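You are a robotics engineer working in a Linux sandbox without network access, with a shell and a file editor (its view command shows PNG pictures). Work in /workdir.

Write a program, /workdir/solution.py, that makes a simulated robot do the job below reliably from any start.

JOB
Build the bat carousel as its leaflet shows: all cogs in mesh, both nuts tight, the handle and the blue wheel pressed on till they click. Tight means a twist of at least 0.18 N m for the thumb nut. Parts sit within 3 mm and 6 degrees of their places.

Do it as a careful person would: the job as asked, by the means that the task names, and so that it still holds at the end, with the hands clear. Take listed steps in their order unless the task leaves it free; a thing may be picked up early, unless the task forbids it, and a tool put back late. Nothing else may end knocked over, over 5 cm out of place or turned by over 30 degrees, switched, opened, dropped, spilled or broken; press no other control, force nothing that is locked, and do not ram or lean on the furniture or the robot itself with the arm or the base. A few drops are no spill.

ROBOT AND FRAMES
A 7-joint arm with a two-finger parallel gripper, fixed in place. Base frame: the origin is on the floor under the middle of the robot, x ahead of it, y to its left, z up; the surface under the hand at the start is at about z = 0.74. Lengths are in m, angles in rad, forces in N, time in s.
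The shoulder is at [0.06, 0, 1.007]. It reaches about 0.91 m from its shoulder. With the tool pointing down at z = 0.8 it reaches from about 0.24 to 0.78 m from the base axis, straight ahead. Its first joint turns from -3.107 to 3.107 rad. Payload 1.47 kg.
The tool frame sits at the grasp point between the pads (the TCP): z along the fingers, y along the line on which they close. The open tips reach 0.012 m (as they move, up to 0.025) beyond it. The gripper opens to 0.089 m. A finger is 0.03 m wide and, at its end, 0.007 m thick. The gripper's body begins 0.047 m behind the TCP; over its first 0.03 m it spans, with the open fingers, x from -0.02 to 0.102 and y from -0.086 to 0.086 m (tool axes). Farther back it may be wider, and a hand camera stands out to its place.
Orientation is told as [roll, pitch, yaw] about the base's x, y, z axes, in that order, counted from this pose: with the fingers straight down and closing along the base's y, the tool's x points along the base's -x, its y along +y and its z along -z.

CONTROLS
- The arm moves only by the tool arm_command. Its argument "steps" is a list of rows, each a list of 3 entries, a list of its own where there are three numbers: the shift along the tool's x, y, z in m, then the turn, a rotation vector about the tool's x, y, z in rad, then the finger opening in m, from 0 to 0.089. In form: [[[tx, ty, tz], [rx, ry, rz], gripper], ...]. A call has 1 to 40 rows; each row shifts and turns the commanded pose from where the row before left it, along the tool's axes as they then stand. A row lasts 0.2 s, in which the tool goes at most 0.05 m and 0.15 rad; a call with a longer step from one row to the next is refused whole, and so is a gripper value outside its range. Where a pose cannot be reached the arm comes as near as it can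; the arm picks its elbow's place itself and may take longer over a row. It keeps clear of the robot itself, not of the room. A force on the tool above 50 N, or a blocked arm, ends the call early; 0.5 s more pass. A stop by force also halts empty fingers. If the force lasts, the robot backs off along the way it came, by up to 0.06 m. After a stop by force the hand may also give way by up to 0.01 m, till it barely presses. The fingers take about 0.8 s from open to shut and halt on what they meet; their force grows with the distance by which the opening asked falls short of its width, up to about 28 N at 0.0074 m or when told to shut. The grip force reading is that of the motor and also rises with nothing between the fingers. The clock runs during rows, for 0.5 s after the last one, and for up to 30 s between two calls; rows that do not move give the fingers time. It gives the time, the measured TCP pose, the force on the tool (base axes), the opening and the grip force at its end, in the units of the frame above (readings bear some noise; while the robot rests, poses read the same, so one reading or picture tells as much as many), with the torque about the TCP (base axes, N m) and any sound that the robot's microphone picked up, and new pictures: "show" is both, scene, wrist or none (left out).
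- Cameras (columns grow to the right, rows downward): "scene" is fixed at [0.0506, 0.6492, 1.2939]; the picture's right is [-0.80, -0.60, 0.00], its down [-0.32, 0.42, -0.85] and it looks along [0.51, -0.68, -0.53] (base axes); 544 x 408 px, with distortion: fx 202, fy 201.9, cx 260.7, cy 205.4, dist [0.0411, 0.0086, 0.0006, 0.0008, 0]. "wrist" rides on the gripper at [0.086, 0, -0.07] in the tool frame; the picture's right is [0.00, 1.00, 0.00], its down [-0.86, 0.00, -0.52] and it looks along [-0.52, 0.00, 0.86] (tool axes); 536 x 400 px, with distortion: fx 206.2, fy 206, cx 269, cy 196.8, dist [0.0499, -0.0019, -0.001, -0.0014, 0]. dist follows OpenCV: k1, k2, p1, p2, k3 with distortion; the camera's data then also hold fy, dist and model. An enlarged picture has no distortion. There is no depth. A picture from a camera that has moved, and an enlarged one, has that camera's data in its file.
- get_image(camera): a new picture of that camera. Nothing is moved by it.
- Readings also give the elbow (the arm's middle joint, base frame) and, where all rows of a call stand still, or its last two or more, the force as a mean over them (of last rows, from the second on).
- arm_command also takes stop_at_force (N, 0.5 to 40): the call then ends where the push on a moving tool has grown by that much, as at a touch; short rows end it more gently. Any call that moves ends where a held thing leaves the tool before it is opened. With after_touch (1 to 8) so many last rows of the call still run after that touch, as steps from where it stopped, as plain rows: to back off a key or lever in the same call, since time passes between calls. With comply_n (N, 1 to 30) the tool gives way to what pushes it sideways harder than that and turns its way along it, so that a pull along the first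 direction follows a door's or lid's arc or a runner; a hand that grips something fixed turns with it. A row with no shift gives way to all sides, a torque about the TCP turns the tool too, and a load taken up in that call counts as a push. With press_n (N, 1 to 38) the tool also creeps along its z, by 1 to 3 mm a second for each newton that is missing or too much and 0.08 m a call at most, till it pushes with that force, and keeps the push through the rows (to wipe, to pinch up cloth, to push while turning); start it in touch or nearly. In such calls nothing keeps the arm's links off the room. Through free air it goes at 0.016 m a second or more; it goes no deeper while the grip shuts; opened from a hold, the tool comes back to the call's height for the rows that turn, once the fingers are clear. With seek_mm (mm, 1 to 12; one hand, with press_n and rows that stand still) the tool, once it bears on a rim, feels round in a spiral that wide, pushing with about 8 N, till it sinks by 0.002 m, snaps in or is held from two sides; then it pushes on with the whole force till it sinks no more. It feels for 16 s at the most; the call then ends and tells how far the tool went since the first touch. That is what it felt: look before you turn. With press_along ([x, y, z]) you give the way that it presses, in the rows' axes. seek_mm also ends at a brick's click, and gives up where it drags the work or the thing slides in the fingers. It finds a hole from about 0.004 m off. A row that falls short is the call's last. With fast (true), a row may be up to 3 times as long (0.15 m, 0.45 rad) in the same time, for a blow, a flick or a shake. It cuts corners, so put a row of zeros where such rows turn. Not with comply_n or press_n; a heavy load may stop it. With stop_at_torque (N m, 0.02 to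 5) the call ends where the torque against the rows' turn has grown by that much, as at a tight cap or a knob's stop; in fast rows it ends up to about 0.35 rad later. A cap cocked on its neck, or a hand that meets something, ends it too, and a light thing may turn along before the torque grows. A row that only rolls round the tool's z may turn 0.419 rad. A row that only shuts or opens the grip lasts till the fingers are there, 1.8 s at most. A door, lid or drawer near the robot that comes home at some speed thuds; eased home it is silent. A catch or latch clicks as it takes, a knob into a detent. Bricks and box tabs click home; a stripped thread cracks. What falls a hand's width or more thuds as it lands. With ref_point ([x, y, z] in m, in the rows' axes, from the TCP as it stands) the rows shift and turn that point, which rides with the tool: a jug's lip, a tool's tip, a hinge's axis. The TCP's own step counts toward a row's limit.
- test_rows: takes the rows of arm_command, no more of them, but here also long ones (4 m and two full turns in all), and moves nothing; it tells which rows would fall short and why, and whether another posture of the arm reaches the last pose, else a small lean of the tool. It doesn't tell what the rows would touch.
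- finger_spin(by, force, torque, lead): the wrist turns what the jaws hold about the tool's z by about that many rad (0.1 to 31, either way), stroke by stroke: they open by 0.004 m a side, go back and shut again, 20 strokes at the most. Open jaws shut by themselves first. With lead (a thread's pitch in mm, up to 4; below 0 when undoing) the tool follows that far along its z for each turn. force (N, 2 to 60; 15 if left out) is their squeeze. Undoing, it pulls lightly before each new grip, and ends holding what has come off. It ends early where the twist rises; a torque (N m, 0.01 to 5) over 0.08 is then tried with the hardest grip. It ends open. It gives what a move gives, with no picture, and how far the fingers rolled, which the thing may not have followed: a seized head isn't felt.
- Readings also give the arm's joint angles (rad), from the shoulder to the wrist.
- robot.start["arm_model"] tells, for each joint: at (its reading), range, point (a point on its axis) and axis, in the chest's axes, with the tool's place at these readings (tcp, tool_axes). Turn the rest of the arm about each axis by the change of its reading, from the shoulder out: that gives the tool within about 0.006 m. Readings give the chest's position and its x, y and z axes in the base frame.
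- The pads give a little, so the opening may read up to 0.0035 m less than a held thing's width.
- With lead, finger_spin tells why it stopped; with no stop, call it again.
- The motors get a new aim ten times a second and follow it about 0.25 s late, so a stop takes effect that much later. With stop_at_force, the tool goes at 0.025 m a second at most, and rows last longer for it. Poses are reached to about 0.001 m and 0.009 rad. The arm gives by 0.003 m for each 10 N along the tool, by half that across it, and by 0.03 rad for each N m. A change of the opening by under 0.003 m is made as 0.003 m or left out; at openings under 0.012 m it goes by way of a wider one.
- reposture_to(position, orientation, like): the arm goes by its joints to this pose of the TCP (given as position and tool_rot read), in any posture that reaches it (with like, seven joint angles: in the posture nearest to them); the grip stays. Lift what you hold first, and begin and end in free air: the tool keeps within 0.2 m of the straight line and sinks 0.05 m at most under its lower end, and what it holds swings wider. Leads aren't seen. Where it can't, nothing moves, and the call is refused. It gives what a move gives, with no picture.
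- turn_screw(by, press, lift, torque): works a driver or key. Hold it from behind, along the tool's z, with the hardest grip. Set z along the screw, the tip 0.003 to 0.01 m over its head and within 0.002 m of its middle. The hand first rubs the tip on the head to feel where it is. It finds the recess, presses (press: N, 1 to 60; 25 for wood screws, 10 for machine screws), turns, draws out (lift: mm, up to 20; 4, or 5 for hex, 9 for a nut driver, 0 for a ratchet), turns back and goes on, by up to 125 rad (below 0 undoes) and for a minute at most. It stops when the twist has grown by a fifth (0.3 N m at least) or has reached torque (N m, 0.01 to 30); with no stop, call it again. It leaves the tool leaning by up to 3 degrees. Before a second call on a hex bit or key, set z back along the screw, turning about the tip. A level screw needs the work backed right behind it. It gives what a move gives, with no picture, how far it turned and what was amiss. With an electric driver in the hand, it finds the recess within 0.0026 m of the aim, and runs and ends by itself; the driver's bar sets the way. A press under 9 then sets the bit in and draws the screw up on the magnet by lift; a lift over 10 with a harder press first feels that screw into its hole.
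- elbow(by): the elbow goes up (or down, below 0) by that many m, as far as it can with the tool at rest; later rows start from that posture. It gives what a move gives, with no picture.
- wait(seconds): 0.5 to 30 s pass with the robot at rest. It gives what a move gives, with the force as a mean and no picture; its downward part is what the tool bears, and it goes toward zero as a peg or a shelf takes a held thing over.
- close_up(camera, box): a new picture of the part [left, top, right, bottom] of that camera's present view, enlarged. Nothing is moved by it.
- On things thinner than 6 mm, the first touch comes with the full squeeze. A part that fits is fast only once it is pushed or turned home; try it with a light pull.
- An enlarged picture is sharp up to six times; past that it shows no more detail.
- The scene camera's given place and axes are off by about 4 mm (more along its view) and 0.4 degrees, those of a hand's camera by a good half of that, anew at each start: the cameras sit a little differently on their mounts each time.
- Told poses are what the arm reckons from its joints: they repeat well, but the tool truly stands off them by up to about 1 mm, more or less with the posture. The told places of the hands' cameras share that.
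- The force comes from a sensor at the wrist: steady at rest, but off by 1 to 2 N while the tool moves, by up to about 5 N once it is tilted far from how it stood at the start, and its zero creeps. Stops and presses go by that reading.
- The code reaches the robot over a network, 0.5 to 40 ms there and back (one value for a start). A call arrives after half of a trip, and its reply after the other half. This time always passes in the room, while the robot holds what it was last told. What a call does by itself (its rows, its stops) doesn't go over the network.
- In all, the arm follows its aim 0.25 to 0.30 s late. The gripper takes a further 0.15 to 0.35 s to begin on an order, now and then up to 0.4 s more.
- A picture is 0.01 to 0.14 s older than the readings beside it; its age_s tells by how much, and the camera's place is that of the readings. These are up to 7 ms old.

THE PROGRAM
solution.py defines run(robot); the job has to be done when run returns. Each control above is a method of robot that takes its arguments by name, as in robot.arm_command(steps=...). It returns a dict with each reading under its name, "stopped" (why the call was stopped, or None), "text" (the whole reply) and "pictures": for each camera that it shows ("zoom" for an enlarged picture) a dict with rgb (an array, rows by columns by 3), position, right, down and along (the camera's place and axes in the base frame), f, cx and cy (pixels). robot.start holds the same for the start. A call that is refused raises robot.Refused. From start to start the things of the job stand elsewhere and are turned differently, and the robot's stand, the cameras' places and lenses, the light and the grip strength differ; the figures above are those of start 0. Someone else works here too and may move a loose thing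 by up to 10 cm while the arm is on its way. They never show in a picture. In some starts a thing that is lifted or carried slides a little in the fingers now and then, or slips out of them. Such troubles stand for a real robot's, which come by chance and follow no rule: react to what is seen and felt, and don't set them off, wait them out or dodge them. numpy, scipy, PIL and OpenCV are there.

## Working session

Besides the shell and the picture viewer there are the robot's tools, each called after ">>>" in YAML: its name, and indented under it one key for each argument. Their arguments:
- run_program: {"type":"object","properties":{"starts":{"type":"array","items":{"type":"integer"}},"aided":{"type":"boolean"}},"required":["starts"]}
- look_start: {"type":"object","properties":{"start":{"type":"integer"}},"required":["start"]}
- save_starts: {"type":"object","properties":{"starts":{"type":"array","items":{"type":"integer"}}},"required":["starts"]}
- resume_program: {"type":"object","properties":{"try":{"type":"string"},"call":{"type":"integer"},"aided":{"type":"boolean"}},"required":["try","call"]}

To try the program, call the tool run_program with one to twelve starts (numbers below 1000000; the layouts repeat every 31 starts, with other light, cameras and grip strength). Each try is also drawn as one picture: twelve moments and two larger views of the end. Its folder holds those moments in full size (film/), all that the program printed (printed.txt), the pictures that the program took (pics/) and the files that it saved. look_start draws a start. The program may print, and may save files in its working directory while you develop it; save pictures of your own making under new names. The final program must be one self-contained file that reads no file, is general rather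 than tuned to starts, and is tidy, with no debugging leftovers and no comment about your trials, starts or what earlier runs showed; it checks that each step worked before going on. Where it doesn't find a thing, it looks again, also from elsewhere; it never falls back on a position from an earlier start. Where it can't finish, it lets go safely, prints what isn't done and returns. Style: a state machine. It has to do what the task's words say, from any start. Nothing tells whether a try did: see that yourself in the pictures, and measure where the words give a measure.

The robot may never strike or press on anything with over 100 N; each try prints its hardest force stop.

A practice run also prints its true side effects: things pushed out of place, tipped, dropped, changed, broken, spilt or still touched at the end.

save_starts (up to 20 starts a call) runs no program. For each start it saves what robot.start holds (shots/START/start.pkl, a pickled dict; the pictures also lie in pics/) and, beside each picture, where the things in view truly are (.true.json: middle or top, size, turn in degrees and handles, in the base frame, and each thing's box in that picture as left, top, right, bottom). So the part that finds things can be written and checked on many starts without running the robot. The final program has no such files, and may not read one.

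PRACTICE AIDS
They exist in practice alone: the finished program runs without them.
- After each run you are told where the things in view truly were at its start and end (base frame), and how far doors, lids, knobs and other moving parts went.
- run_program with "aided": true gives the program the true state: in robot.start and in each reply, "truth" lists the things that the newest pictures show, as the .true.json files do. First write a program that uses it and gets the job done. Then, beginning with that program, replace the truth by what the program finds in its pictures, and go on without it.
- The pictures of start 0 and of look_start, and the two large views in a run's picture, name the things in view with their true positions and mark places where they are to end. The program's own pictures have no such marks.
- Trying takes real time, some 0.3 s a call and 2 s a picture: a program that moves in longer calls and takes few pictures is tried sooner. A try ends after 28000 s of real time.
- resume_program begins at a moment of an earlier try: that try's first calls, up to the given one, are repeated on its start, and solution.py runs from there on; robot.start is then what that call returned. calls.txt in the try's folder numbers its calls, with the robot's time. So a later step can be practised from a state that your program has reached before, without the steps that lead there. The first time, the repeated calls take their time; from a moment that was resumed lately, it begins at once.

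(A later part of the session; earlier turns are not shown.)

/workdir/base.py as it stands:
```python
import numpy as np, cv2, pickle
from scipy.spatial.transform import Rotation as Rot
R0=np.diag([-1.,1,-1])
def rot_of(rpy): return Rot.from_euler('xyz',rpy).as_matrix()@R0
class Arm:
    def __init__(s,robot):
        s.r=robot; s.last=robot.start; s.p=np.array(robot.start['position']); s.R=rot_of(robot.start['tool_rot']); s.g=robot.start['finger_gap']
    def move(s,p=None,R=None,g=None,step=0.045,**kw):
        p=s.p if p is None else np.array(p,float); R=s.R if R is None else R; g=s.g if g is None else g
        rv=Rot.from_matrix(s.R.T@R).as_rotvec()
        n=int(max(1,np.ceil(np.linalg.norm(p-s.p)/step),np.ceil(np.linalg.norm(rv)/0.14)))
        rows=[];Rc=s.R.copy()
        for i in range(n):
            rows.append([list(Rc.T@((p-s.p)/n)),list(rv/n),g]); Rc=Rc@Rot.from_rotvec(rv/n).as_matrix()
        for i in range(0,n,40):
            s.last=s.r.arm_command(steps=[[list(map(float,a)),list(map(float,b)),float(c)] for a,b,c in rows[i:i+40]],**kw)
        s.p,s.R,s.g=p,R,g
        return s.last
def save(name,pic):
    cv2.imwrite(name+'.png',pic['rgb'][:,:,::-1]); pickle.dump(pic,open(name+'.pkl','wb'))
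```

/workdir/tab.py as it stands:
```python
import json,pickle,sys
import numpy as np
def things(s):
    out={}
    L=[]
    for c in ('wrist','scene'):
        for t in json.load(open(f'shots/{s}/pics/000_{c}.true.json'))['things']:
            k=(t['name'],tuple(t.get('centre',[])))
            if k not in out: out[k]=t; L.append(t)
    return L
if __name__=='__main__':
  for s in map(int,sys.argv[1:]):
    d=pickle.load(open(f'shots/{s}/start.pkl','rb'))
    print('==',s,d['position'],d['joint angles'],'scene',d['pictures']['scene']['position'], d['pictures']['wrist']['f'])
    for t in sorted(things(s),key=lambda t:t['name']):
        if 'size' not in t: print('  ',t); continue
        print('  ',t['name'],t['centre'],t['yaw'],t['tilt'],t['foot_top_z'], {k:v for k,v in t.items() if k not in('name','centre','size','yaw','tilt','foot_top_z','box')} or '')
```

View /workdir/runs/004_start0/film.png

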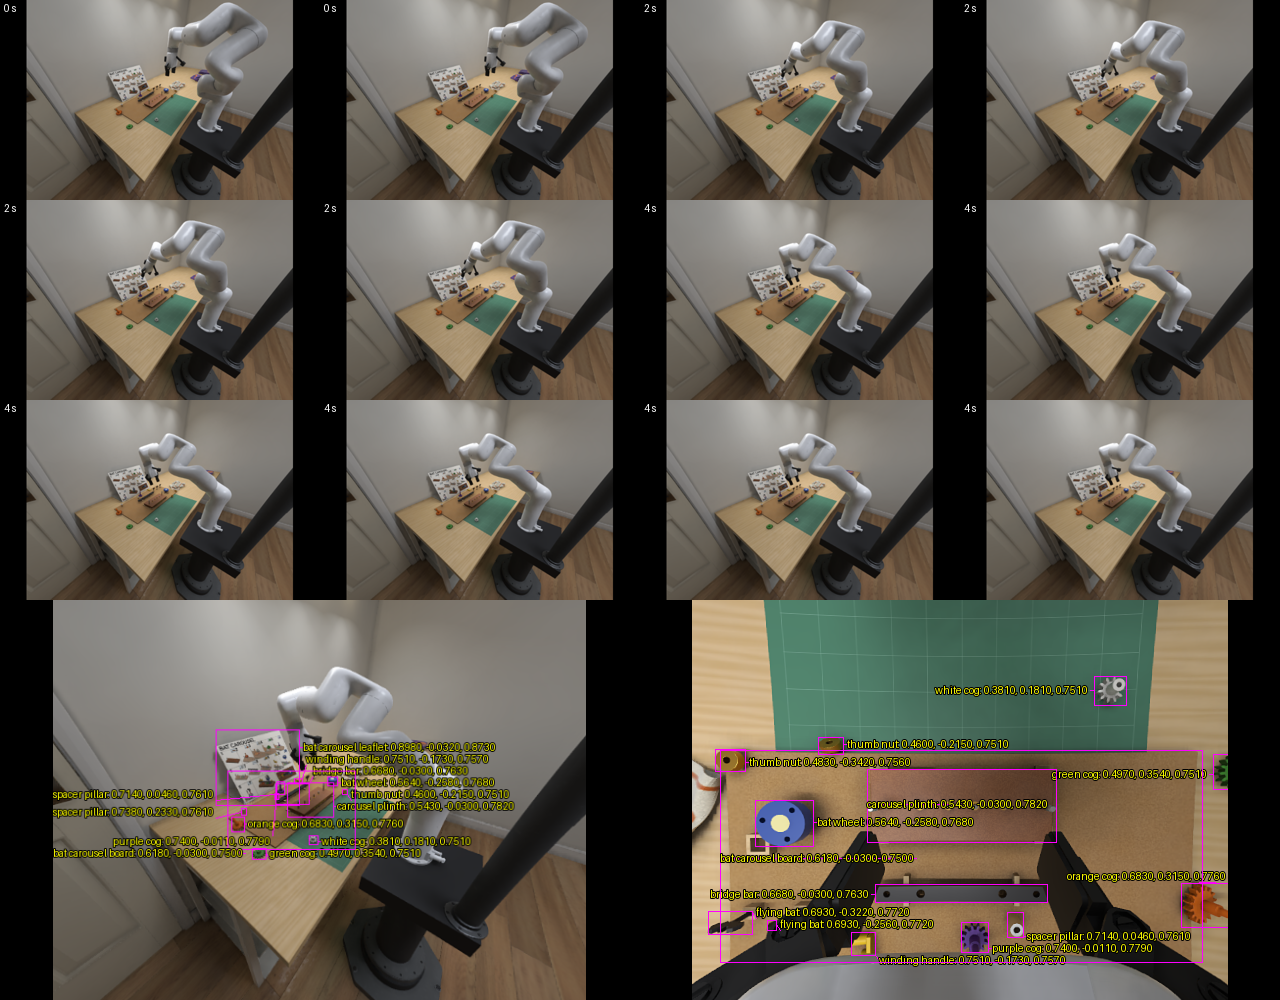

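```bash
cd /workdir; cat > mont.py <<'E'
import sys,cv2,numpy as np
def mont(out,files,cols=2,rot=False,scale=1):
    ims=[cv2.imread(f) if isinstance(f,str) else f for f in files]
    if rot: ims=[i[::-1,::-1] for i in ims]
    if scale!=1: ims=[cv2.resize(i,None,fx=scale,fy=scale,interpolation=cv2.INTER_CUBIC if scale>1 else cv2.INTER_AREA) for i in ims]
    h=max(i.shape[0] for i in ims); w=max(i.shape[1] for i in ims)
    rows=-(-len(ims)//cols)
    M=np.zeros((rows*h,cols*w,3),np.uint8)
    for k,i in enumerate(ims): M[k//cols*h:k//cols*h+i.shape[0],k%cols*w:k%cols*w+i.shape[1]]=i
    cv2.imwrite(out,M)
if __name__=='__main__':
    mont(sys.argv[1],sys.argv[5:],int(sys.argv[2]),int(sys.argv[3]),float(sys.argv[4]))
E
mkdir -p v; P=runs/004_start0/pics; python3 mont.py v/a.png 2 1 1.2 $P/001_wrist.png $P/002_zoom.png $P/006_zoom.png $P/005_zoom.png
```

```text
(no output)
```

View /workdir/v/a.png

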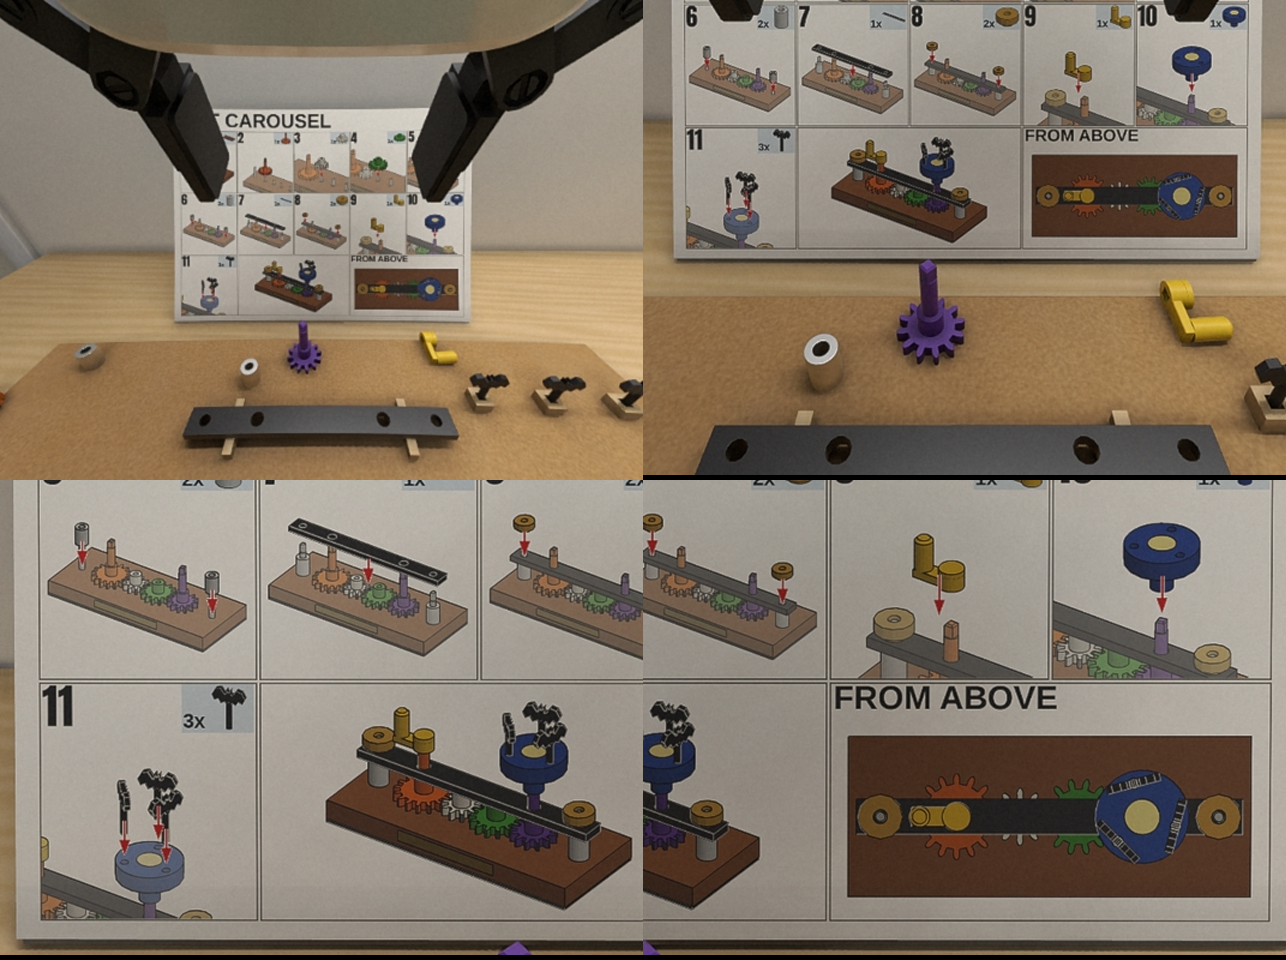

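```bash
cd /workdir; cat >> base.py <<'E'
CAM=np.array([0.086,0,-0.07]); 
CAMR=np.array([[0,1,0],[-0.8555,0,-0.518],[-0.518,0,0.8555]]).T
def project(pic,P):
    P=np.atleast_2d(P)-pic['position']
    z=P@pic['along']; x=P@pic['right']/z; y=P@pic['down']/z
    if 'dist' in pic:
        k1,k2,p1,p2,k3=pic['dist']; r2=x*x+y*y; k=1+k1*r2+k2*r2*r2+k3*r2**3
        x,y=x*k+2*p1*x*y+p2*(r2+2*x*x), y*k+p1*(r2+2*y*y)+2*p2*x*y
    return np.c_[pic['f']*x+pic['cx'],pic.get('fy',pic['f'])*y+pic['cy']]
def look(a,P,dist,pitch=0.0,yaw=0.0,half=0.04,name=None,off=0.25):
    R=rot_of([0,pitch,yaw]); d=R@CAMR@np.array([0,-np.sin(off),np.cos(off)])
    c=np.array(P)-d*dist
    r=a.move(c-R@CAM,R,show='wrist')
    pic=r['pictures']['wrist']
    u,v=project(pic,P)[0]; h=max(45,half*pic['f']/dist)
    z=a.r.close_up(camera='wrist',box=[int(u-h),int(v-h*0.75),int(u+h),int(v+h*0.75)])
    if name: save(name,z['pictures']['zoom'])
    return z['pictures']['zoom']
E
cat base.py > solution.py; cat >> solution.py <<'E'
def run(robot):
    a=Arm(robot)
    r=a.move([0.70,-0.03,1.06],rot_of([0,-0.55,0]),show='wrist')
    pic=r['pictures']['wrist']
    for i,y in enumerate((0.08,-0.03,-0.14)):
        u,v=project(pic,[0.915,y,0.92])[0]
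        save(f'leaf{i}',robot.close_up(camera='wrist',box=[int(u-55),int(v-41),int(u+55),int(v+41)])['pictures']['zoom'])
    a.move([0.55,-0.03,1.0],rot_of([0,0,0]))
    T={'plinth':[0.543,-0.03,0.78],'plinthL':[0.543,0.035,0.785],'plinthR':[0.543,-0.095,0.785],'purple':[0.74,-0.011,0.779],'spacer':[0.714,0.046,0.761],'handle':[0.751,-0.173,0.757],'bat':[0.693,-0.256,0.772],'wheel':[0.564,-0.258,0.768],'nut1':[0.483,-0.342,0.756],'nut2':[0.46,-0.215,0.751],'white':[0.381,0.181,0.751],'green':[0.497,0.354,0.751],'orange':[0.683,0.315,0.776]}
    for n,P in T.items():
        half={'plinth':0.15,'plinthL':0.07,'plinthR':0.07}.get(n,0.045)
        look(a,P,0.19,0.3 if P[0]<0.7 else 0.2,0,half,n+'_top')
        if P[0]>0.45: look(a,P,0.19,-0.5,0,half,n+'_side')
        a.move(a.p+[0,0,0.05])
E
```

```text
(no output)
```

>>> run_program:
  starts: [0]

```text
start 0: the program ran to its end; ended at 64 s after 68 calls; force stops 0; side effects: none; picture: runs/005_start0/film.png
truly, at the start (base frame, m): orange cog middle [0.683, 0.315, 0.776], turned 32.0 degrees; white cog middle [0.381, 0.181, 0.751], turned -121.0 degrees; green cog middle [0.497, 0.354, 0.751], turned -109.0 degrees; purple cog middle [0.74, -0.011, 0.779], turned 132.0 degrees; spacer pillar middle [0.738, 0.233, 0.761], turned -136.0 degrees; spacer pillar middle [0.714, 0.046, 0.761], turned 85.0 degrees; bridge bar middle [0.668, -0.03, 0.763], turned -90.0 degrees; flying bat middle [0.693, -0.19, 0.772], turned -90.0 degrees; flying bat middle [0.693, -0.322, 0.772], turned -90.0 degrees; thumb nut middle [0.483, -0.342, 0.756], turned -102.0 degrees; thumb nut middle [0.46, -0.215, 0.751], turned 88.0 degrees; winding handle middle [0.751, -0.173, 0.757], turned 3.0 degrees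; bat wheel middle [0.564, -0.258, 0.768], turned -70.0 degrees; carousel plinth middle [0.543, -0.03, 0.782], turned -90.0 degrees; bat carousel board middle [0.618, -0.03, 0.75], turned -90.0 degrees
truly, at the end (base frame, m): orange cog middle [0.683, 0.315, 0.776], turned 32.0 degrees; white cog middle [0.381, 0.181, 0.751], turned -121.0 degrees; green cog middle [0.497, 0.354, 0.751], turned -109.0 degrees; purple cog middle [0.74, -0.011, 0.779], turned 132.0 degrees; spacer pillar middle [0.738, 0.233, 0.761], turned -136.0 degrees; spacer pillar middle [0.714, 0.046, 0.761], turned 85.0 degrees; bridge bar middle [0.668, -0.03, 0.763], turned -90.0 degrees; winding handle middle [0.751, -0.173, 0.757], turned 3.0 degrees; carousel plinth middle [0.543, -0.03, 0.782], turned -90.0 degrees; bat carousel board middle [0.618, -0.03, 0.75], turned -90.0 degrees
```

```bash
cd /workdir; ls runs/005_start0 | tr '\n' ' '; P=runs/005_start0; python3 mont.py v/a.png 3 1 1 $P/leaf?.png $P/plinth_side.png $P/plinthL_side.png $P/plinthR_side.png $P/plinth_top.png $P/plinthL_top.png $P/plinthR_top.png;  python3 mont.py v/b.png 3 1 1 $P/{purple,orange,handle}_top.png $P/{purple,orange,handle}_side.png $P/{bat,wheel,spacer}_side.png; python3 mont.py v/c.png 3 1 1 $P/{bat,wheel,spacer,nut1,nut2,white}_top.png $P/{nut1,nut2,green}_side.png
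```

```text
bat_side.pkl bat_side.png bat_top.pkl bat_top.png calls.txt film film.png green_side.pkl green_side.png green_top.pkl green_top.png handle_side.pkl handle_side.png handle_top.pkl handle_top.png leaf0.pkl leaf0.png leaf1.pkl leaf1.png leaf2.pkl leaf2.png nut1_side.pkl nut1_side.png nut1_top.pkl nut1_top.png nut2_side.pkl nut2_side.png nut2_top.pkl nut2_top.png orange_side.pkl orange_side.png orange_top.pkl orange_top.png pics plinthL_side.pkl plinthL_side.png plinthL_top.pkl plinthL_top.png plinthR_side.pkl plinthR_side.png plinthR_top.pkl plinthR_top.png plinth_side.pkl plinth_side.png plinth_top.pkl plinth_top.png printed.txt purple_side.pkl purple_side.png purple_top.pkl purple_top.png solution.py spacer_side.pkl spacer_side.png spacer_top.pkl spacer_top.png wheel_side.pkl wheel_side.png wheel_top.pkl wheel_top.png white_top.pkl white_top.png 
```

View /workdir/v/a.png

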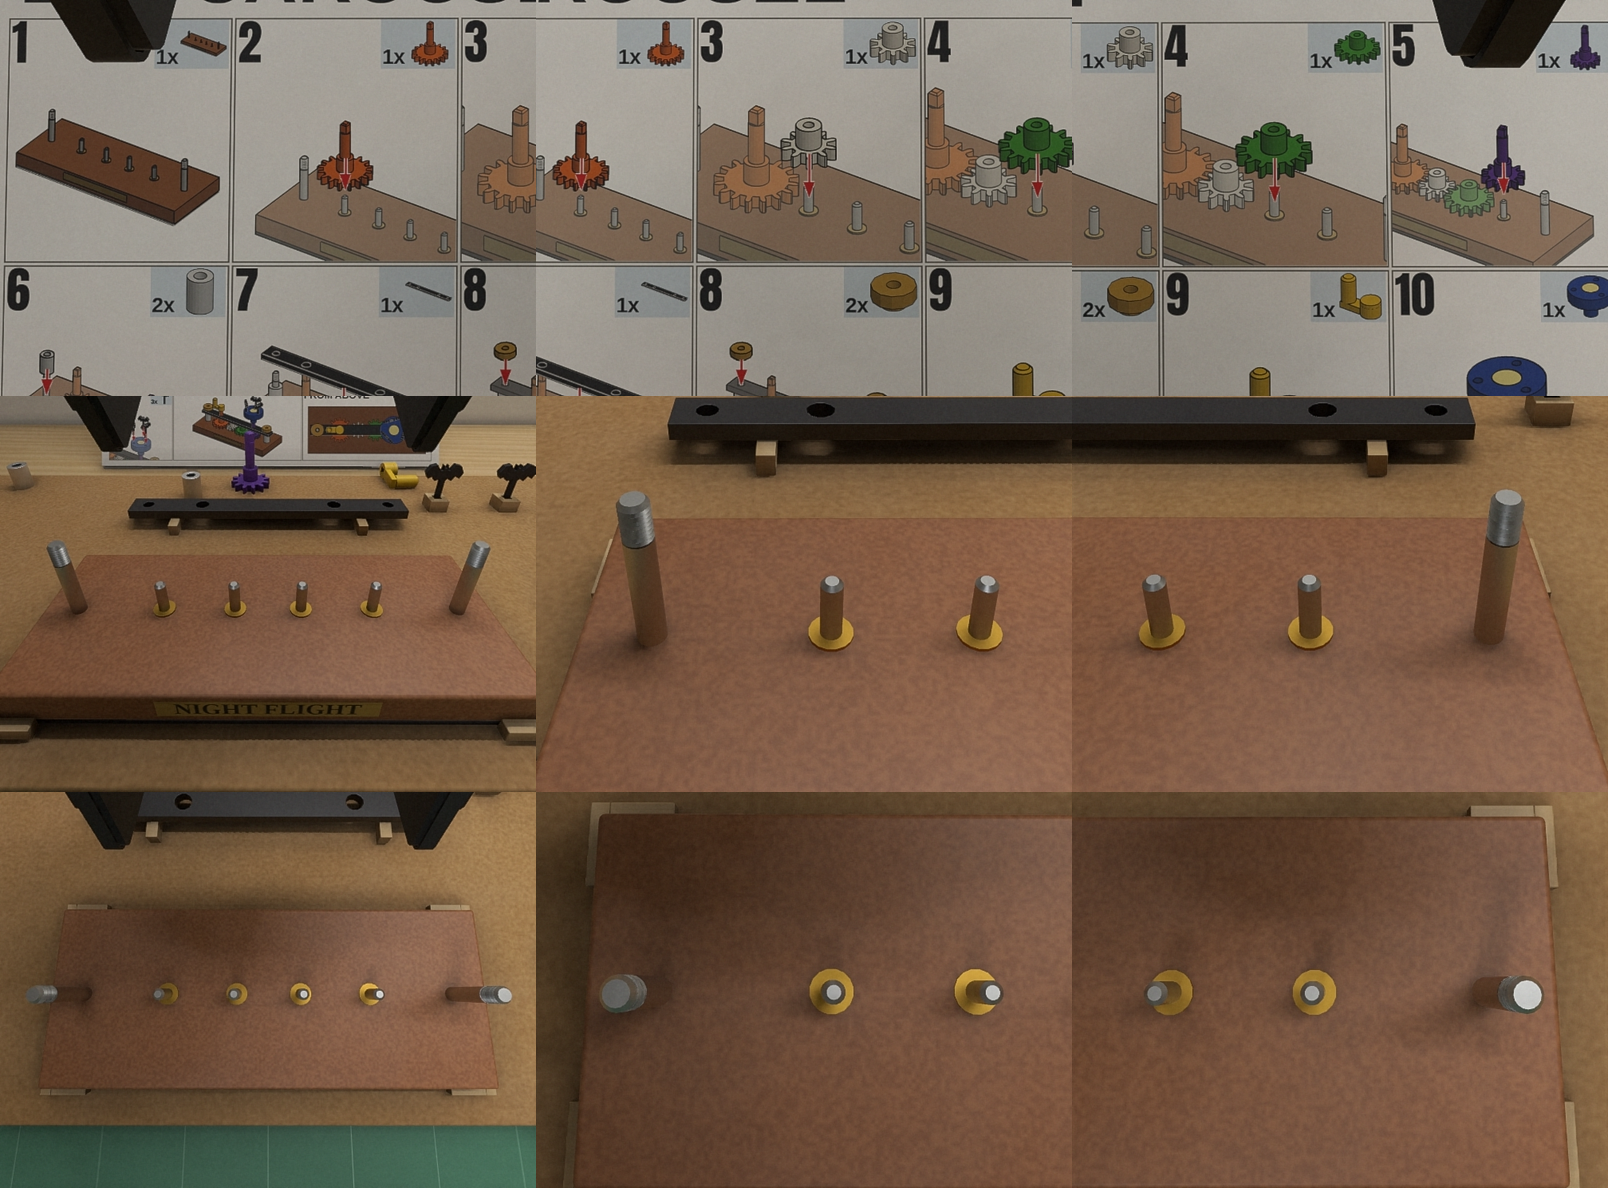

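View /workdir/v/b.png

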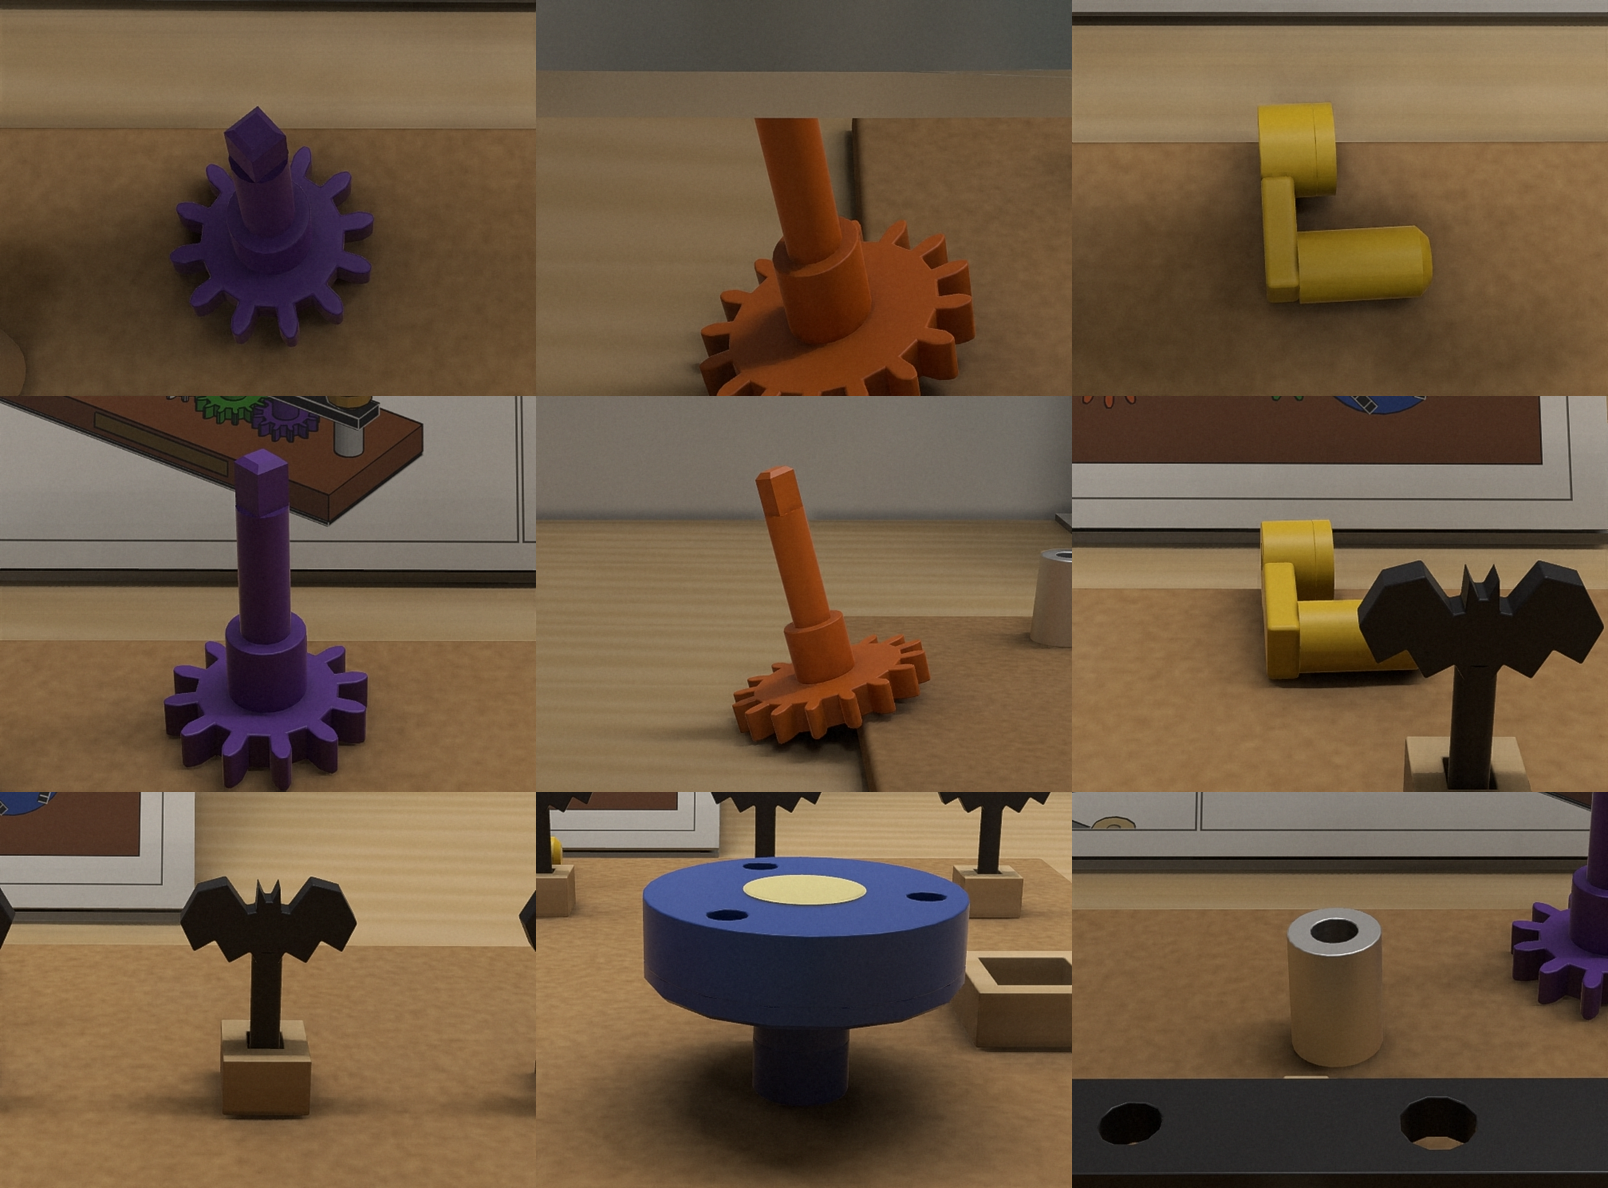

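View /workdir/v/c.png

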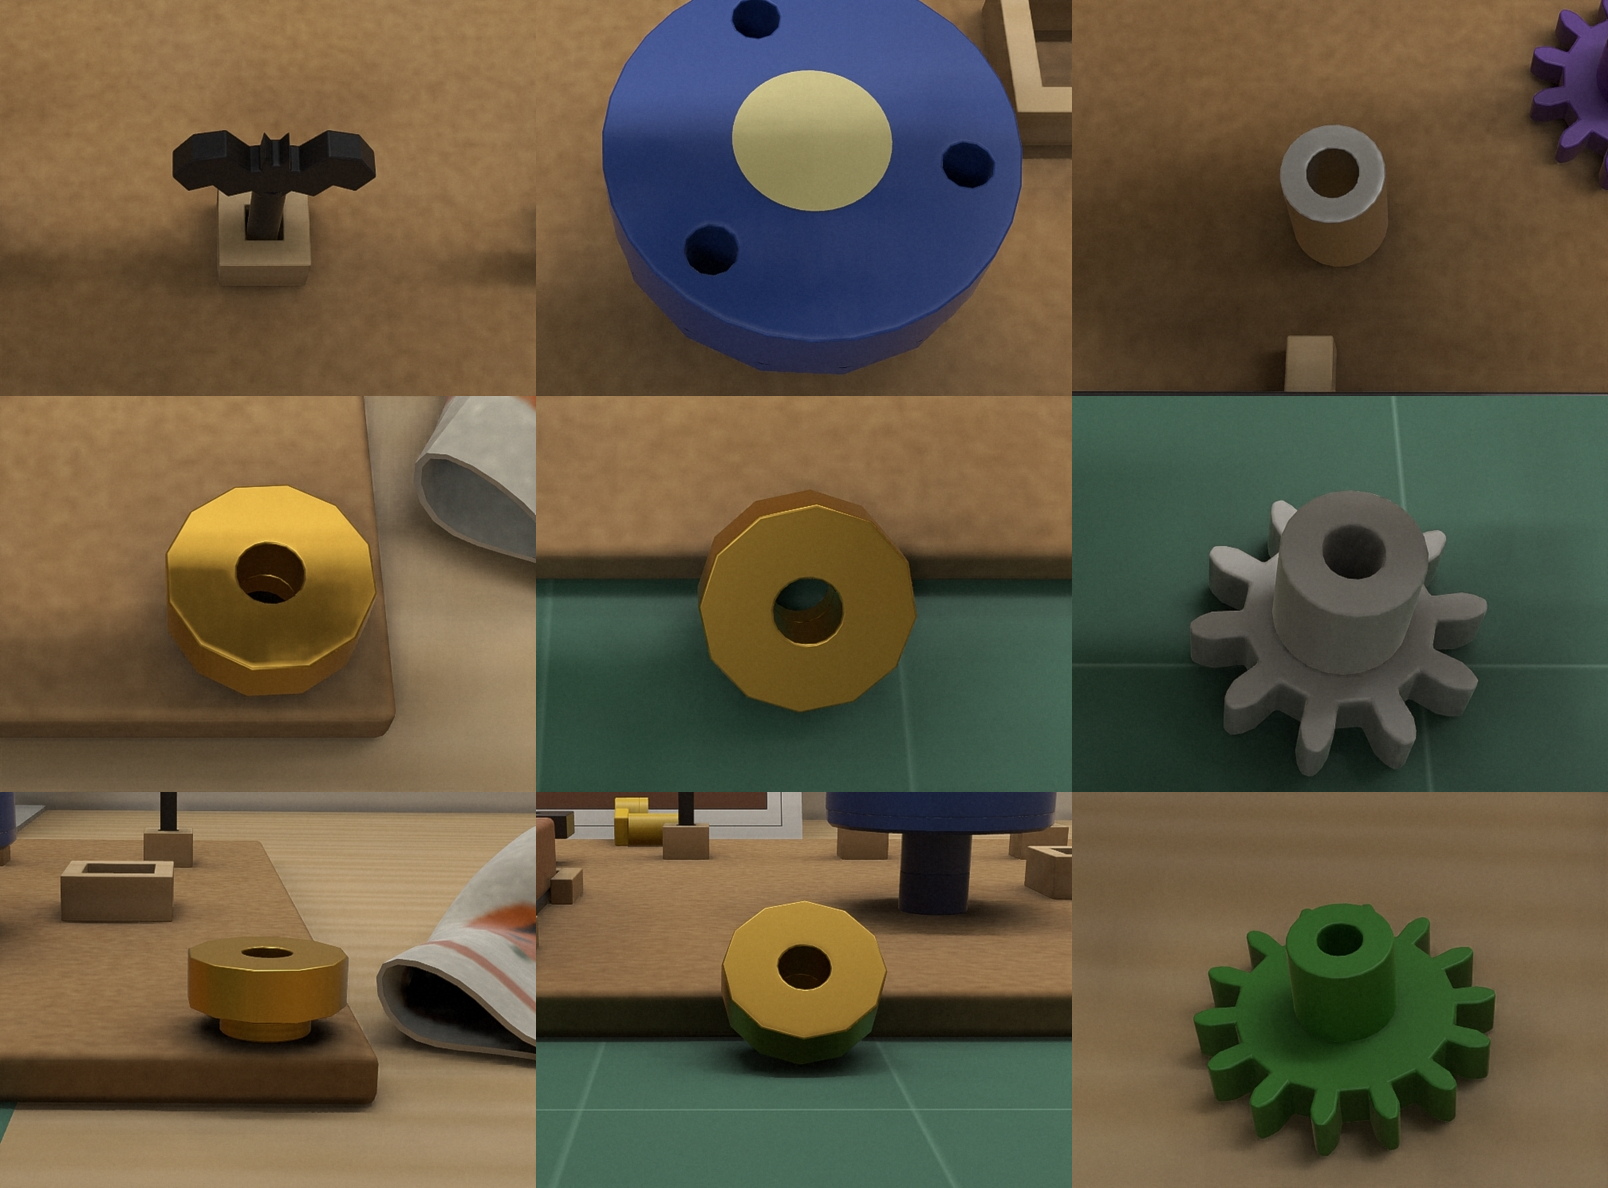

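```bash
cd /workdir; cat > tab3.py <<'E'
from tab import *
for s in range(31):
    T=[t for t in things(s) if 'size' in t]
    b=[t for t in T if t['name']=='bridge bar'][0]
    out=[]
    for t in T:
        c=t['centre']; r=np.hypot(c[0]-0.06,c[1])
        if r>0.70 or (t['tilt'] and t['name']!='winding handle') or (t['name']=='winding handle'): out.append(f"{t['name'].split()[0][:5]}({c[0]:.2f},{c[1]:.2f}) r{r:.3f}"+(f" t{t['tilt']}" if t['tilt'] else ''))
    print(s,b['centre'][:2],b['yaw'],len(T),'; '.join(out))
E
python3 tab3.py; python3 mont.py v/a.png 4 0 0.75 shots/{4,5,6,7,8,9,13,17,22,23,24,26}/pics/000_scene.png
```

```text
0 [0.668, -0.03] -90.0 15 orang(0.68,0.32) r0.698 t16; space(0.74,0.23) r0.717; flyin(0.69,-0.32) r0.710; thumb(0.46,-0.21) r0.454 t45; windi(0.75,-0.17) r0.712 t90
1 [0.668, 0.07] -90.0 16 orang(0.76,0.40) r0.800; green(0.53,0.41) r0.623 t16; space(0.67,0.35) r0.708; thumb(0.46,-0.07) r0.405 t42; windi(0.72,0.02) r0.665 t90
2 [0.668, 0.07] -90.0 15 orang(0.67,0.40) r0.726; space(0.72,0.34) r0.743; windi(0.61,-0.09) r0.554 t90
3 [0.668, 0.07] -90.0 14 orang(0.65,0.39) r0.705; space(0.75,0.29) r0.752; space(0.75,0.18) r0.711; windi(0.71,0.07) r0.656 t90
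4 [0.668, 0.02] -90.0 15 space(0.75,0.18) r0.708; thumb(0.46,0.04) r0.400 t14; windi(0.62,-0.19) r0.594 t90; bat(0.79,-0.30) r0.787 t50
5 [0.668, -0.03] -90.0 15 space(0.76,-0.06) r0.704; flyin(0.69,-0.32) r0.710; windi(0.61,-0.20) r0.586 t90
6 [0.668, 0.07] -90.0 16 green(0.49,0.41) r0.599 t16; space(0.70,0.40) r0.757; windi(0.75,0.07) r0.695 t90
7 [0.668, -0.03] -90.0 16 orang(0.78,0.27) r0.768 t18; green(0.46,0.31) r0.509 t17; flyin(0.69,-0.32) r0.710; windi(0.59,-0.19) r0.567 t90
8 [0.718, 0.02] -90.0 16 space(0.82,0.31) r0.817; flyin(0.74,-0.21) r0.713; flyin(0.74,-0.27) r0.735; windi(0.76,-0.04) r0.702 t90
9 [0.668, -0.03] -90.0 14 orang(0.73,0.28) r0.727; green(0.45,0.28) r0.484 t15; flyin(0.69,-0.32) r0.710; windi(0.75,-0.16) r0.709 t90; bat(0.75,-0.36) r0.776
10 [0.668, -0.03] -90.0 15 orang(0.75,0.29) r0.751; space(0.76,0.06) r0.706; flyin(0.69,-0.32) r0.710; windi(0.73,-0.11) r0.676 t90
11 [0.668, 0.07] -90.0 16 orang(0.60,0.42) r0.680 t15; space(0.77,0.28) r0.760; thumb(0.46,-0.24) r0.468 t50; windi(0.60,-0.08) r0.543 t90; bat(0.76,-0.25) r0.743
12 [0.668, 0.07] -90.0 15 green(0.53,0.42) r0.629 t13; space(0.75,0.36) r0.779; windi(0.74,-0.09) r0.683 t90; bat(0.74,-0.22) r0.715
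13 [0.668, -0.03] -90.0 16 orang(0.73,0.29) r0.731; space(0.74,0.18) r0.705; flyin(0.69,-0.32) r0.710; windi(0.59,-0.22) r0.577; bat(0.75,-0.34) r0.772
14 [0.668, -0.03] -90.0 16 orang(0.75,0.25) r0.737; green(0.47,0.31) r0.516 t17; flyin(0.69,-0.32) r0.710; windi(0.71,-0.10) r0.660 t90
15 [0.668, 0.07] -90.0 16 purpl(0.74,0.20) r0.705; space(0.71,0.36) r0.740; windi(0.75,-0.01) r0.690 t90
16 [0.668, 0.07] -90.0 16 green(0.53,0.42) r0.625 t14; purpl(0.75,0.23) r0.723; space(0.72,0.33) r0.740; space(0.76,0.13) r0.707; windi(0.75,-0.03) r0.688 t90; bat(0.76,-0.25) r0.744
17 [0.668, -0.03] -90.0 16 orang(0.78,0.28) r0.771 t18; flyin(0.69,-0.32) r0.710; windi(0.73,0.08) r0.676 t90
18 [0.668, -0.03] -90.0 15 green(0.46,0.28) r0.485 t18; space(0.76,0.21) r0.729; flyin(0.69,-0.32) r0.710; windi(0.74,-0.11) r0.693 t90
19 [0.668, 0.07] -90.0 15 green(0.56,0.49) r0.700; space(0.70,0.36) r0.730; space(0.76,0.21) r0.726; thumb(0.46,-0.01) r0.397 t13; windi(0.62,-0.11) r0.568 t90
20 [0.668, 0.02] -90.0 14 green(0.47,0.36) r0.547 t20; space(0.70,0.30) r0.707; windi(0.71,0.03) r0.649 t90
21 [0.668, 0.07] -90.0 14 orang(0.69,0.39) r0.739; space(0.76,0.31) r0.769; space(0.73,0.23) r0.709; windi(0.71,-0.02) r0.651 t90
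22 [0.668, 0.12] -90.0 15 orang(0.70,0.47) r0.794 t16; purpl(0.74,0.18) r0.700; space(0.61,0.47) r0.722 t90; space(0.73,0.26) r0.721; windi(0.73,0.09) r0.677 t90; bat(0.75,-0.18) r0.712
23 [0.668, -0.03] -90.0 14 orang(0.74,0.31) r0.744 t20; purpl(0.75,0.13) r0.701; space(0.77,-0.01) r0.705; flyin(0.69,-0.32) r0.710; windi(0.65,-0.24) r0.633 t90
24 [0.668, -0.03] -90.0 15 orang(0.63,0.31) r0.652 t19; space(0.79,0.25) r0.769 t90; space(0.75,-0.11) r0.702; flyin(0.69,-0.32) r0.710; windi(0.72,-0.03) r0.662 t90; bat(0.79,-0.34) r0.805
25 [0.668, 0.17] -90.0 16 orang(0.66,0.49) r0.773; green(0.46,0.44) r0.595 t18; space(0.74,0.49) r0.839; thumb(0.46,0.13) r0.421 t45; windi(0.60,-0.01) r0.537 t90; bat(0.75,-0.15) r0.703
26 [0.668, 0.07] -90.0 15 orang(0.61,0.41) r0.683 t20; space(0.71,0.43) r0.779 t90; thumb(0.46,0.07) r0.406 t15; windi(0.73,-0.03) r0.669 t90; bat(0.76,-0.21) r0.729
27 [0.668, -0.03] -90.0 14 orang(0.76,0.29) r0.759; green(0.48,0.31) r0.525 t16; space(0.75,-0.15) r0.709; flyin(0.69,-0.32) r0.710; windi(0.73,-0.04) r0.675 t90
28 [0.668, -0.03] -90.0 16 green(0.55,0.32) r0.579 t15; space(0.77,0.26) r0.751; flyin(0.69,-0.32) r0.710; windi(0.61,-0.18) r0.584 t90
29 [0.668, 0.12] -90.0 16 orang(0.72,0.38) r0.756; purpl(0.69,0.31) r0.706; space(0.63,0.45) r0.726; windi(0.66,-0.08) r0.609 t90
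30 [0.668, -0.03] -90.0 16 orang(0.68,0.32) r0.693 t15; flyin(0.69,-0.32) r0.710; windi(0.73,-0.22) r0.702 t90
```

View /workdir/v/a.png

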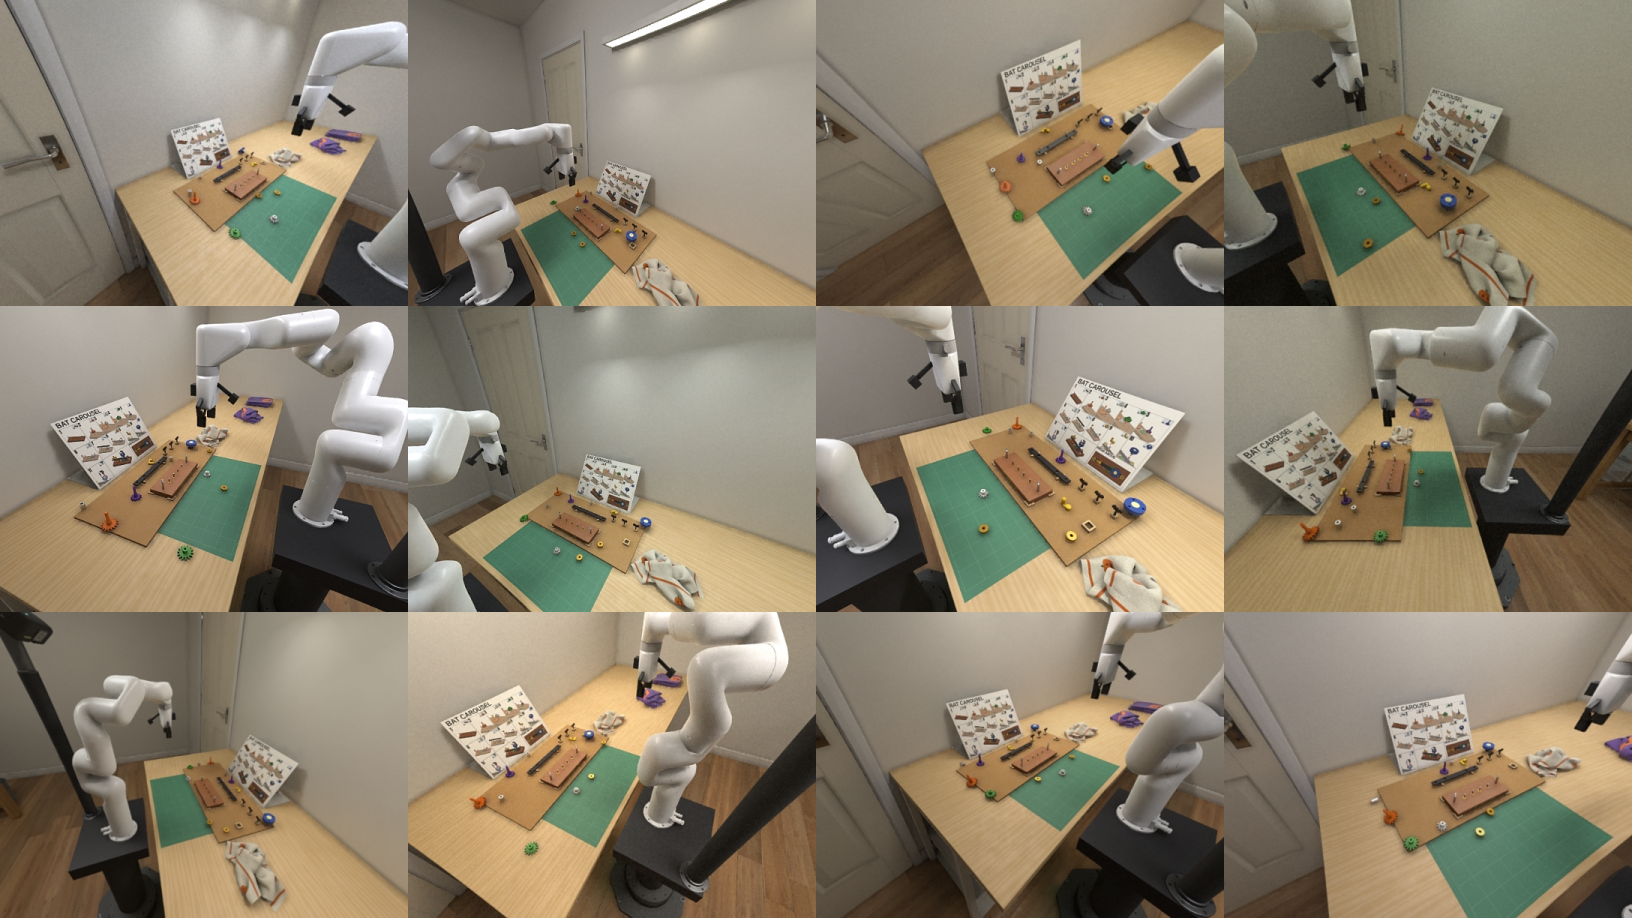

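```bash
cd /workdir; mkdir -p src
cat > kin.py <<'E'
import numpy as np
from scipy.spatial.transform import Rotation as Rot
class Kin:
    def __init__(s,start):
        m=start['arm_model']; C=np.array(start['chest axes']).T; c=np.array(start['chest position'])
        s.at=np.array(m['at']); s.lo,s.hi=np.array(m['range']).T
        s.pt=np.array(m['point'])@C.T+c; s.ax=np.array(m['axis'])@C.T; s.ax/=np.linalg.norm(s.ax,axis=1)[:,None]
        s.p=C@m['tcp']+c; s.R=Rot.from_matrix(C@np.array(m['tool_axes']).T).as_matrix()
    def fk(s,q):
        R=np.eye(3);t=np.zeros(3);P=[];A=[]
        for Ri,pt,ax in zip(Rot.from_rotvec(s.ax*(q-s.at)[:,None]).as_matrix(),s.pt,s.ax):
            P.append(R@pt+t);A.append(R@ax)
            t=t+R@(pt-Ri@pt);R=R@Ri
        return R@s.p+t,R@s.R,np.array(P),np.array(A)
    def ik(s,p,R,q=None):
        if q is None:
            best=None
            az=np.arctan2(p[1],p[0]-s.pt[0,0])
            q=np.array([az,0.2,0,1.4,0,1.2,0.])
            _,R1,_,_=s.fk(q); D=R1.T@R; q[6]=np.arctan2(D[1,0]-D[0,1],D[0,0]+D[1,1])
        q=np.clip(q,s.lo+0.1,s.hi-0.1)
        W=np.array([1,1,0.3,1,1,1,1])
        for i in range(60):
            p1,R1,P,A=s.fk(q)
            e=np.r_[p-p1,0.3*Rot.from_matrix(R@R1.T).as_rotvec()]
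            if np.linalg.norm(e)<2e-4: return q
            J=np.r_[np.cross(A,p1-P).T,0.3*A.T]*W
            d=W*(J.T@np.linalg.solve(J@J.T+1e-4*np.eye(6),e))
            q=np.clip(q+d*min(1,0.4/np.abs(d).max()),s.lo+0.1,s.hi-0.1)
        return None
E
python3 - <<'E'
import pickle,numpy as np
exec(open('kin.py').read()); exec(open('base.py').read())
np.set_printoptions(precision=4,suppress=True)
for st in (0,1):
    d=pickle.load(open(f'shots/{st}/start.pkl','rb'))
    k=Kin(d); p,R,P,A=k.fk(np.zeros(7)); print(p,R,P,A,sep='\n')
for yaw in (20,90,180,270,340): print(yaw,k.ik(np.array([0.543,0,0.85]),rot_of([0,0,np.radians(yaw)])))
for lean in range(0,60,10):
    for r in np.arange(0.9,0.6,-0.005):
        q=k.ik(np.array([0.06+r,0,0.78]),rot_of([0,np.radians(lean),np.pi]))
        if q is not None: print(lean,r,q);break
E
```

```text
[-0.0412  0.0002  1.8895]
[[-1.      0.0006  0.    ]
 [-0.0006 -1.      0.0001]
 [ 0.      0.0001  1.    ]]
[[ 0.06    0.0001  1.0071]
 [ 0.06    0.0001  1.0071]
 [ 0.06    0.0002  1.3001]
 [ 0.1124  0.0002  1.3001]
 [ 0.0349  0.0001  1.6426]
 [ 0.0349  0.0001  1.6426]
 [-0.0412  0.0001  1.7397]]
[[ 0.      0.      1.    ]
 [-0.0005  1.      0.    ]
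 [ 0.     -0.      1.    ]
 [-0.0005  1.     -0.    ]
 [-0.      0.      1.    ]
 [-0.0005  1.     -0.    ]
 [ 0.      0.0001  1.    ]]
[-0.0408 -0.0002  1.8893]
[[-1.      0.0003 -0.0001]
 [-0.0003 -1.     -0.0001]
 [-0.0001 -0.0001  1.    ]]
[[ 0.0601 -0.0001  1.007 ]
 [ 0.0601 -0.0001  1.007 ]
 [ 0.0601 -0.0001  1.3   ]
 [ 0.1126 -0.      1.3   ]
 [ 0.0351 -0.0001  1.6426]
 [ 0.0351 -0.0001  1.6426]
 [-0.0409 -0.0001  1.7395]]
[[ 0.      0.      1.    ]
 [-0.0003  1.      0.    ]
 [ 0.     -0.      1.    ]
 [-0.0004  1.      0.0001]
 [-0.     -0.      1.    ]
 [-0.0003  1.      0.    ]
 [-0.0001 -0.0001  1.    ]]
20 [-0.0003  0.1999 -0.      2.1547 -0.      0.787   2.7926]
90 [-0.0003  0.2001 -0.      2.1545 -0.      0.787   1.5709]
180 [-0.0002  0.2001 -0.      2.1545 -0.0001  0.787   0.0002]
270 [-0.0002  0.1999 -0.      2.1547 -0.0001  0.787  -1.5705]
340 [-0.0003  0.1999 -0.      2.1548 -0.0001  0.7869 -2.7924]
0 0.7199999999999999 [-0.0002  1.2331 -0.      0.6395  0.      1.269   0.0001]
10 0.7649999999999999 [-0.0002  1.3121 -0.      0.5422 -0.      1.1127  0.0001]
20 0.7999999999999999 [-0.0002  1.2987 -0.      0.6354 -0.0001  0.8583  0.0002]
30 0.835 [-0.0002  1.4058 -0.      0.5236 -0.0001  0.6884  0.0002]
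40 0.86 [-0.0002  1.5087 -0.      0.4349 -0.0001  0.4997  0.0002]
50 0.87 [-0.0002  1.464  -0.0001  0.6346 -0.0003  0.1703  0.0004]
```

```bash
cd /workdir; cat base.py kin.py > solution.py; cat >> solution.py <<'E'
def run(robot):
    a=Arm(robot); k=Kin(robot.start); D=[]
    def rep(p,R):
        q=k.ik(np.array(p),R)
        r=robot.reposture_to(position=[float(x) for x in p],orientation=[float(x) for x in Rot.from_matrix(R@R0.T).as_euler('xyz')],like=[float(x) for x in q])
        a.p,a.R=np.array(p,float),R; a.last=r
        return r
    def zoom(tag,P,half,cam='wrist'):
        pic=a.last['pictures'][cam]; u,v=project(pic,P)[0]; h=max(45,half*pic['f']/((np.array(P)-pic['position'])@pic['along']))
        z=robot.close_up(camera=cam,box=[int(u-h),int(v-h*0.75),int(u+h),int(v+h*0.75)])
        D.append(dict(tag=tag,pic=z['pictures']['zoom'],full=pic,pos=a.last['position'],rot=a.last['tool_rot'],gap=a.last['finger_gap'],cp=a.p,cR=a.R,q=a.last['joint angles']))
    r=rep([0.45,0,1.0],rot_of([0,0,np.pi])); print(r['text'])
    for yaw in (180,135,90,45,225,270,315):
        R=rot_of([0,0,np.radians(yaw)])
        a.move([0.543,-0.03,0.87],R) if abs(yaw-225)>1 else rep([0.543,-0.03,0.87],R)
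        a.move(show='wrist'); print(yaw,a.last['position'],a.last['tool_rot'],a.last['joint angles'])
        for y in (-0.115,-0.03,0.055): zoom(f'plinth',[0.543,y,0.79],0.045)
    for yaw,pitch in ((270,0.5),(270,-0.4),(180,0.5),(180,-0.4),(90,0.5),(90,-0.4)):
        R=rot_of([0,pitch,np.radians(yaw)])
        a.move(np.array([0.543,-0.03,0.79])-R@[0.02,0,0.12],R); a.move(show='wrist'); print(yaw,a.last['position'],a.last['tool_rot'],a.last['joint angles'])
        for y in (-0.115,-0.03,0.055): zoom(f'plinth',[0.543,y,0.79],0.045)
    a.move([0.36,0.0,0.90],rot_of([0,0,np.pi/2]))
    for g in (0.0,0.015,0.03,0.06,0.089):
        a.move(g=g); a.move(show='wrist'); print(g,a.last['finger_gap'])
        zoom('fing',a.p+a.R@[0,0,0.01],0.03+g/2)
    a.move([0.3,0.35,1.1],rot_of([0,0,np.pi]))
    cam=robot.start['pictures']['scene']['position']
    d=cam-a.p; d/=np.linalg.norm(d); h=np.cross([0,0,1],d); h/=np.linalg.norm(h); up=np.cross(d,h)
    for name,R in (('front',np.c_[-d,np.cross(-up,-d),-up]),('side',np.c_[h,np.cross(-up,h),-up])):
        rep(a.p,R)
        for g in (0.0,0.04,0.089):
            a.move(g=g); a.move(show='scene')
            zoom(name,a.p+a.R@[0,0,-0.02],0.09,'scene')
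        zoom(name,a.p+a.R@[0.03,0,-0.12],0.22,'scene')
    pickle.dump(D,open('D.pkl','wb'))
E
```

```text
(no output)
```

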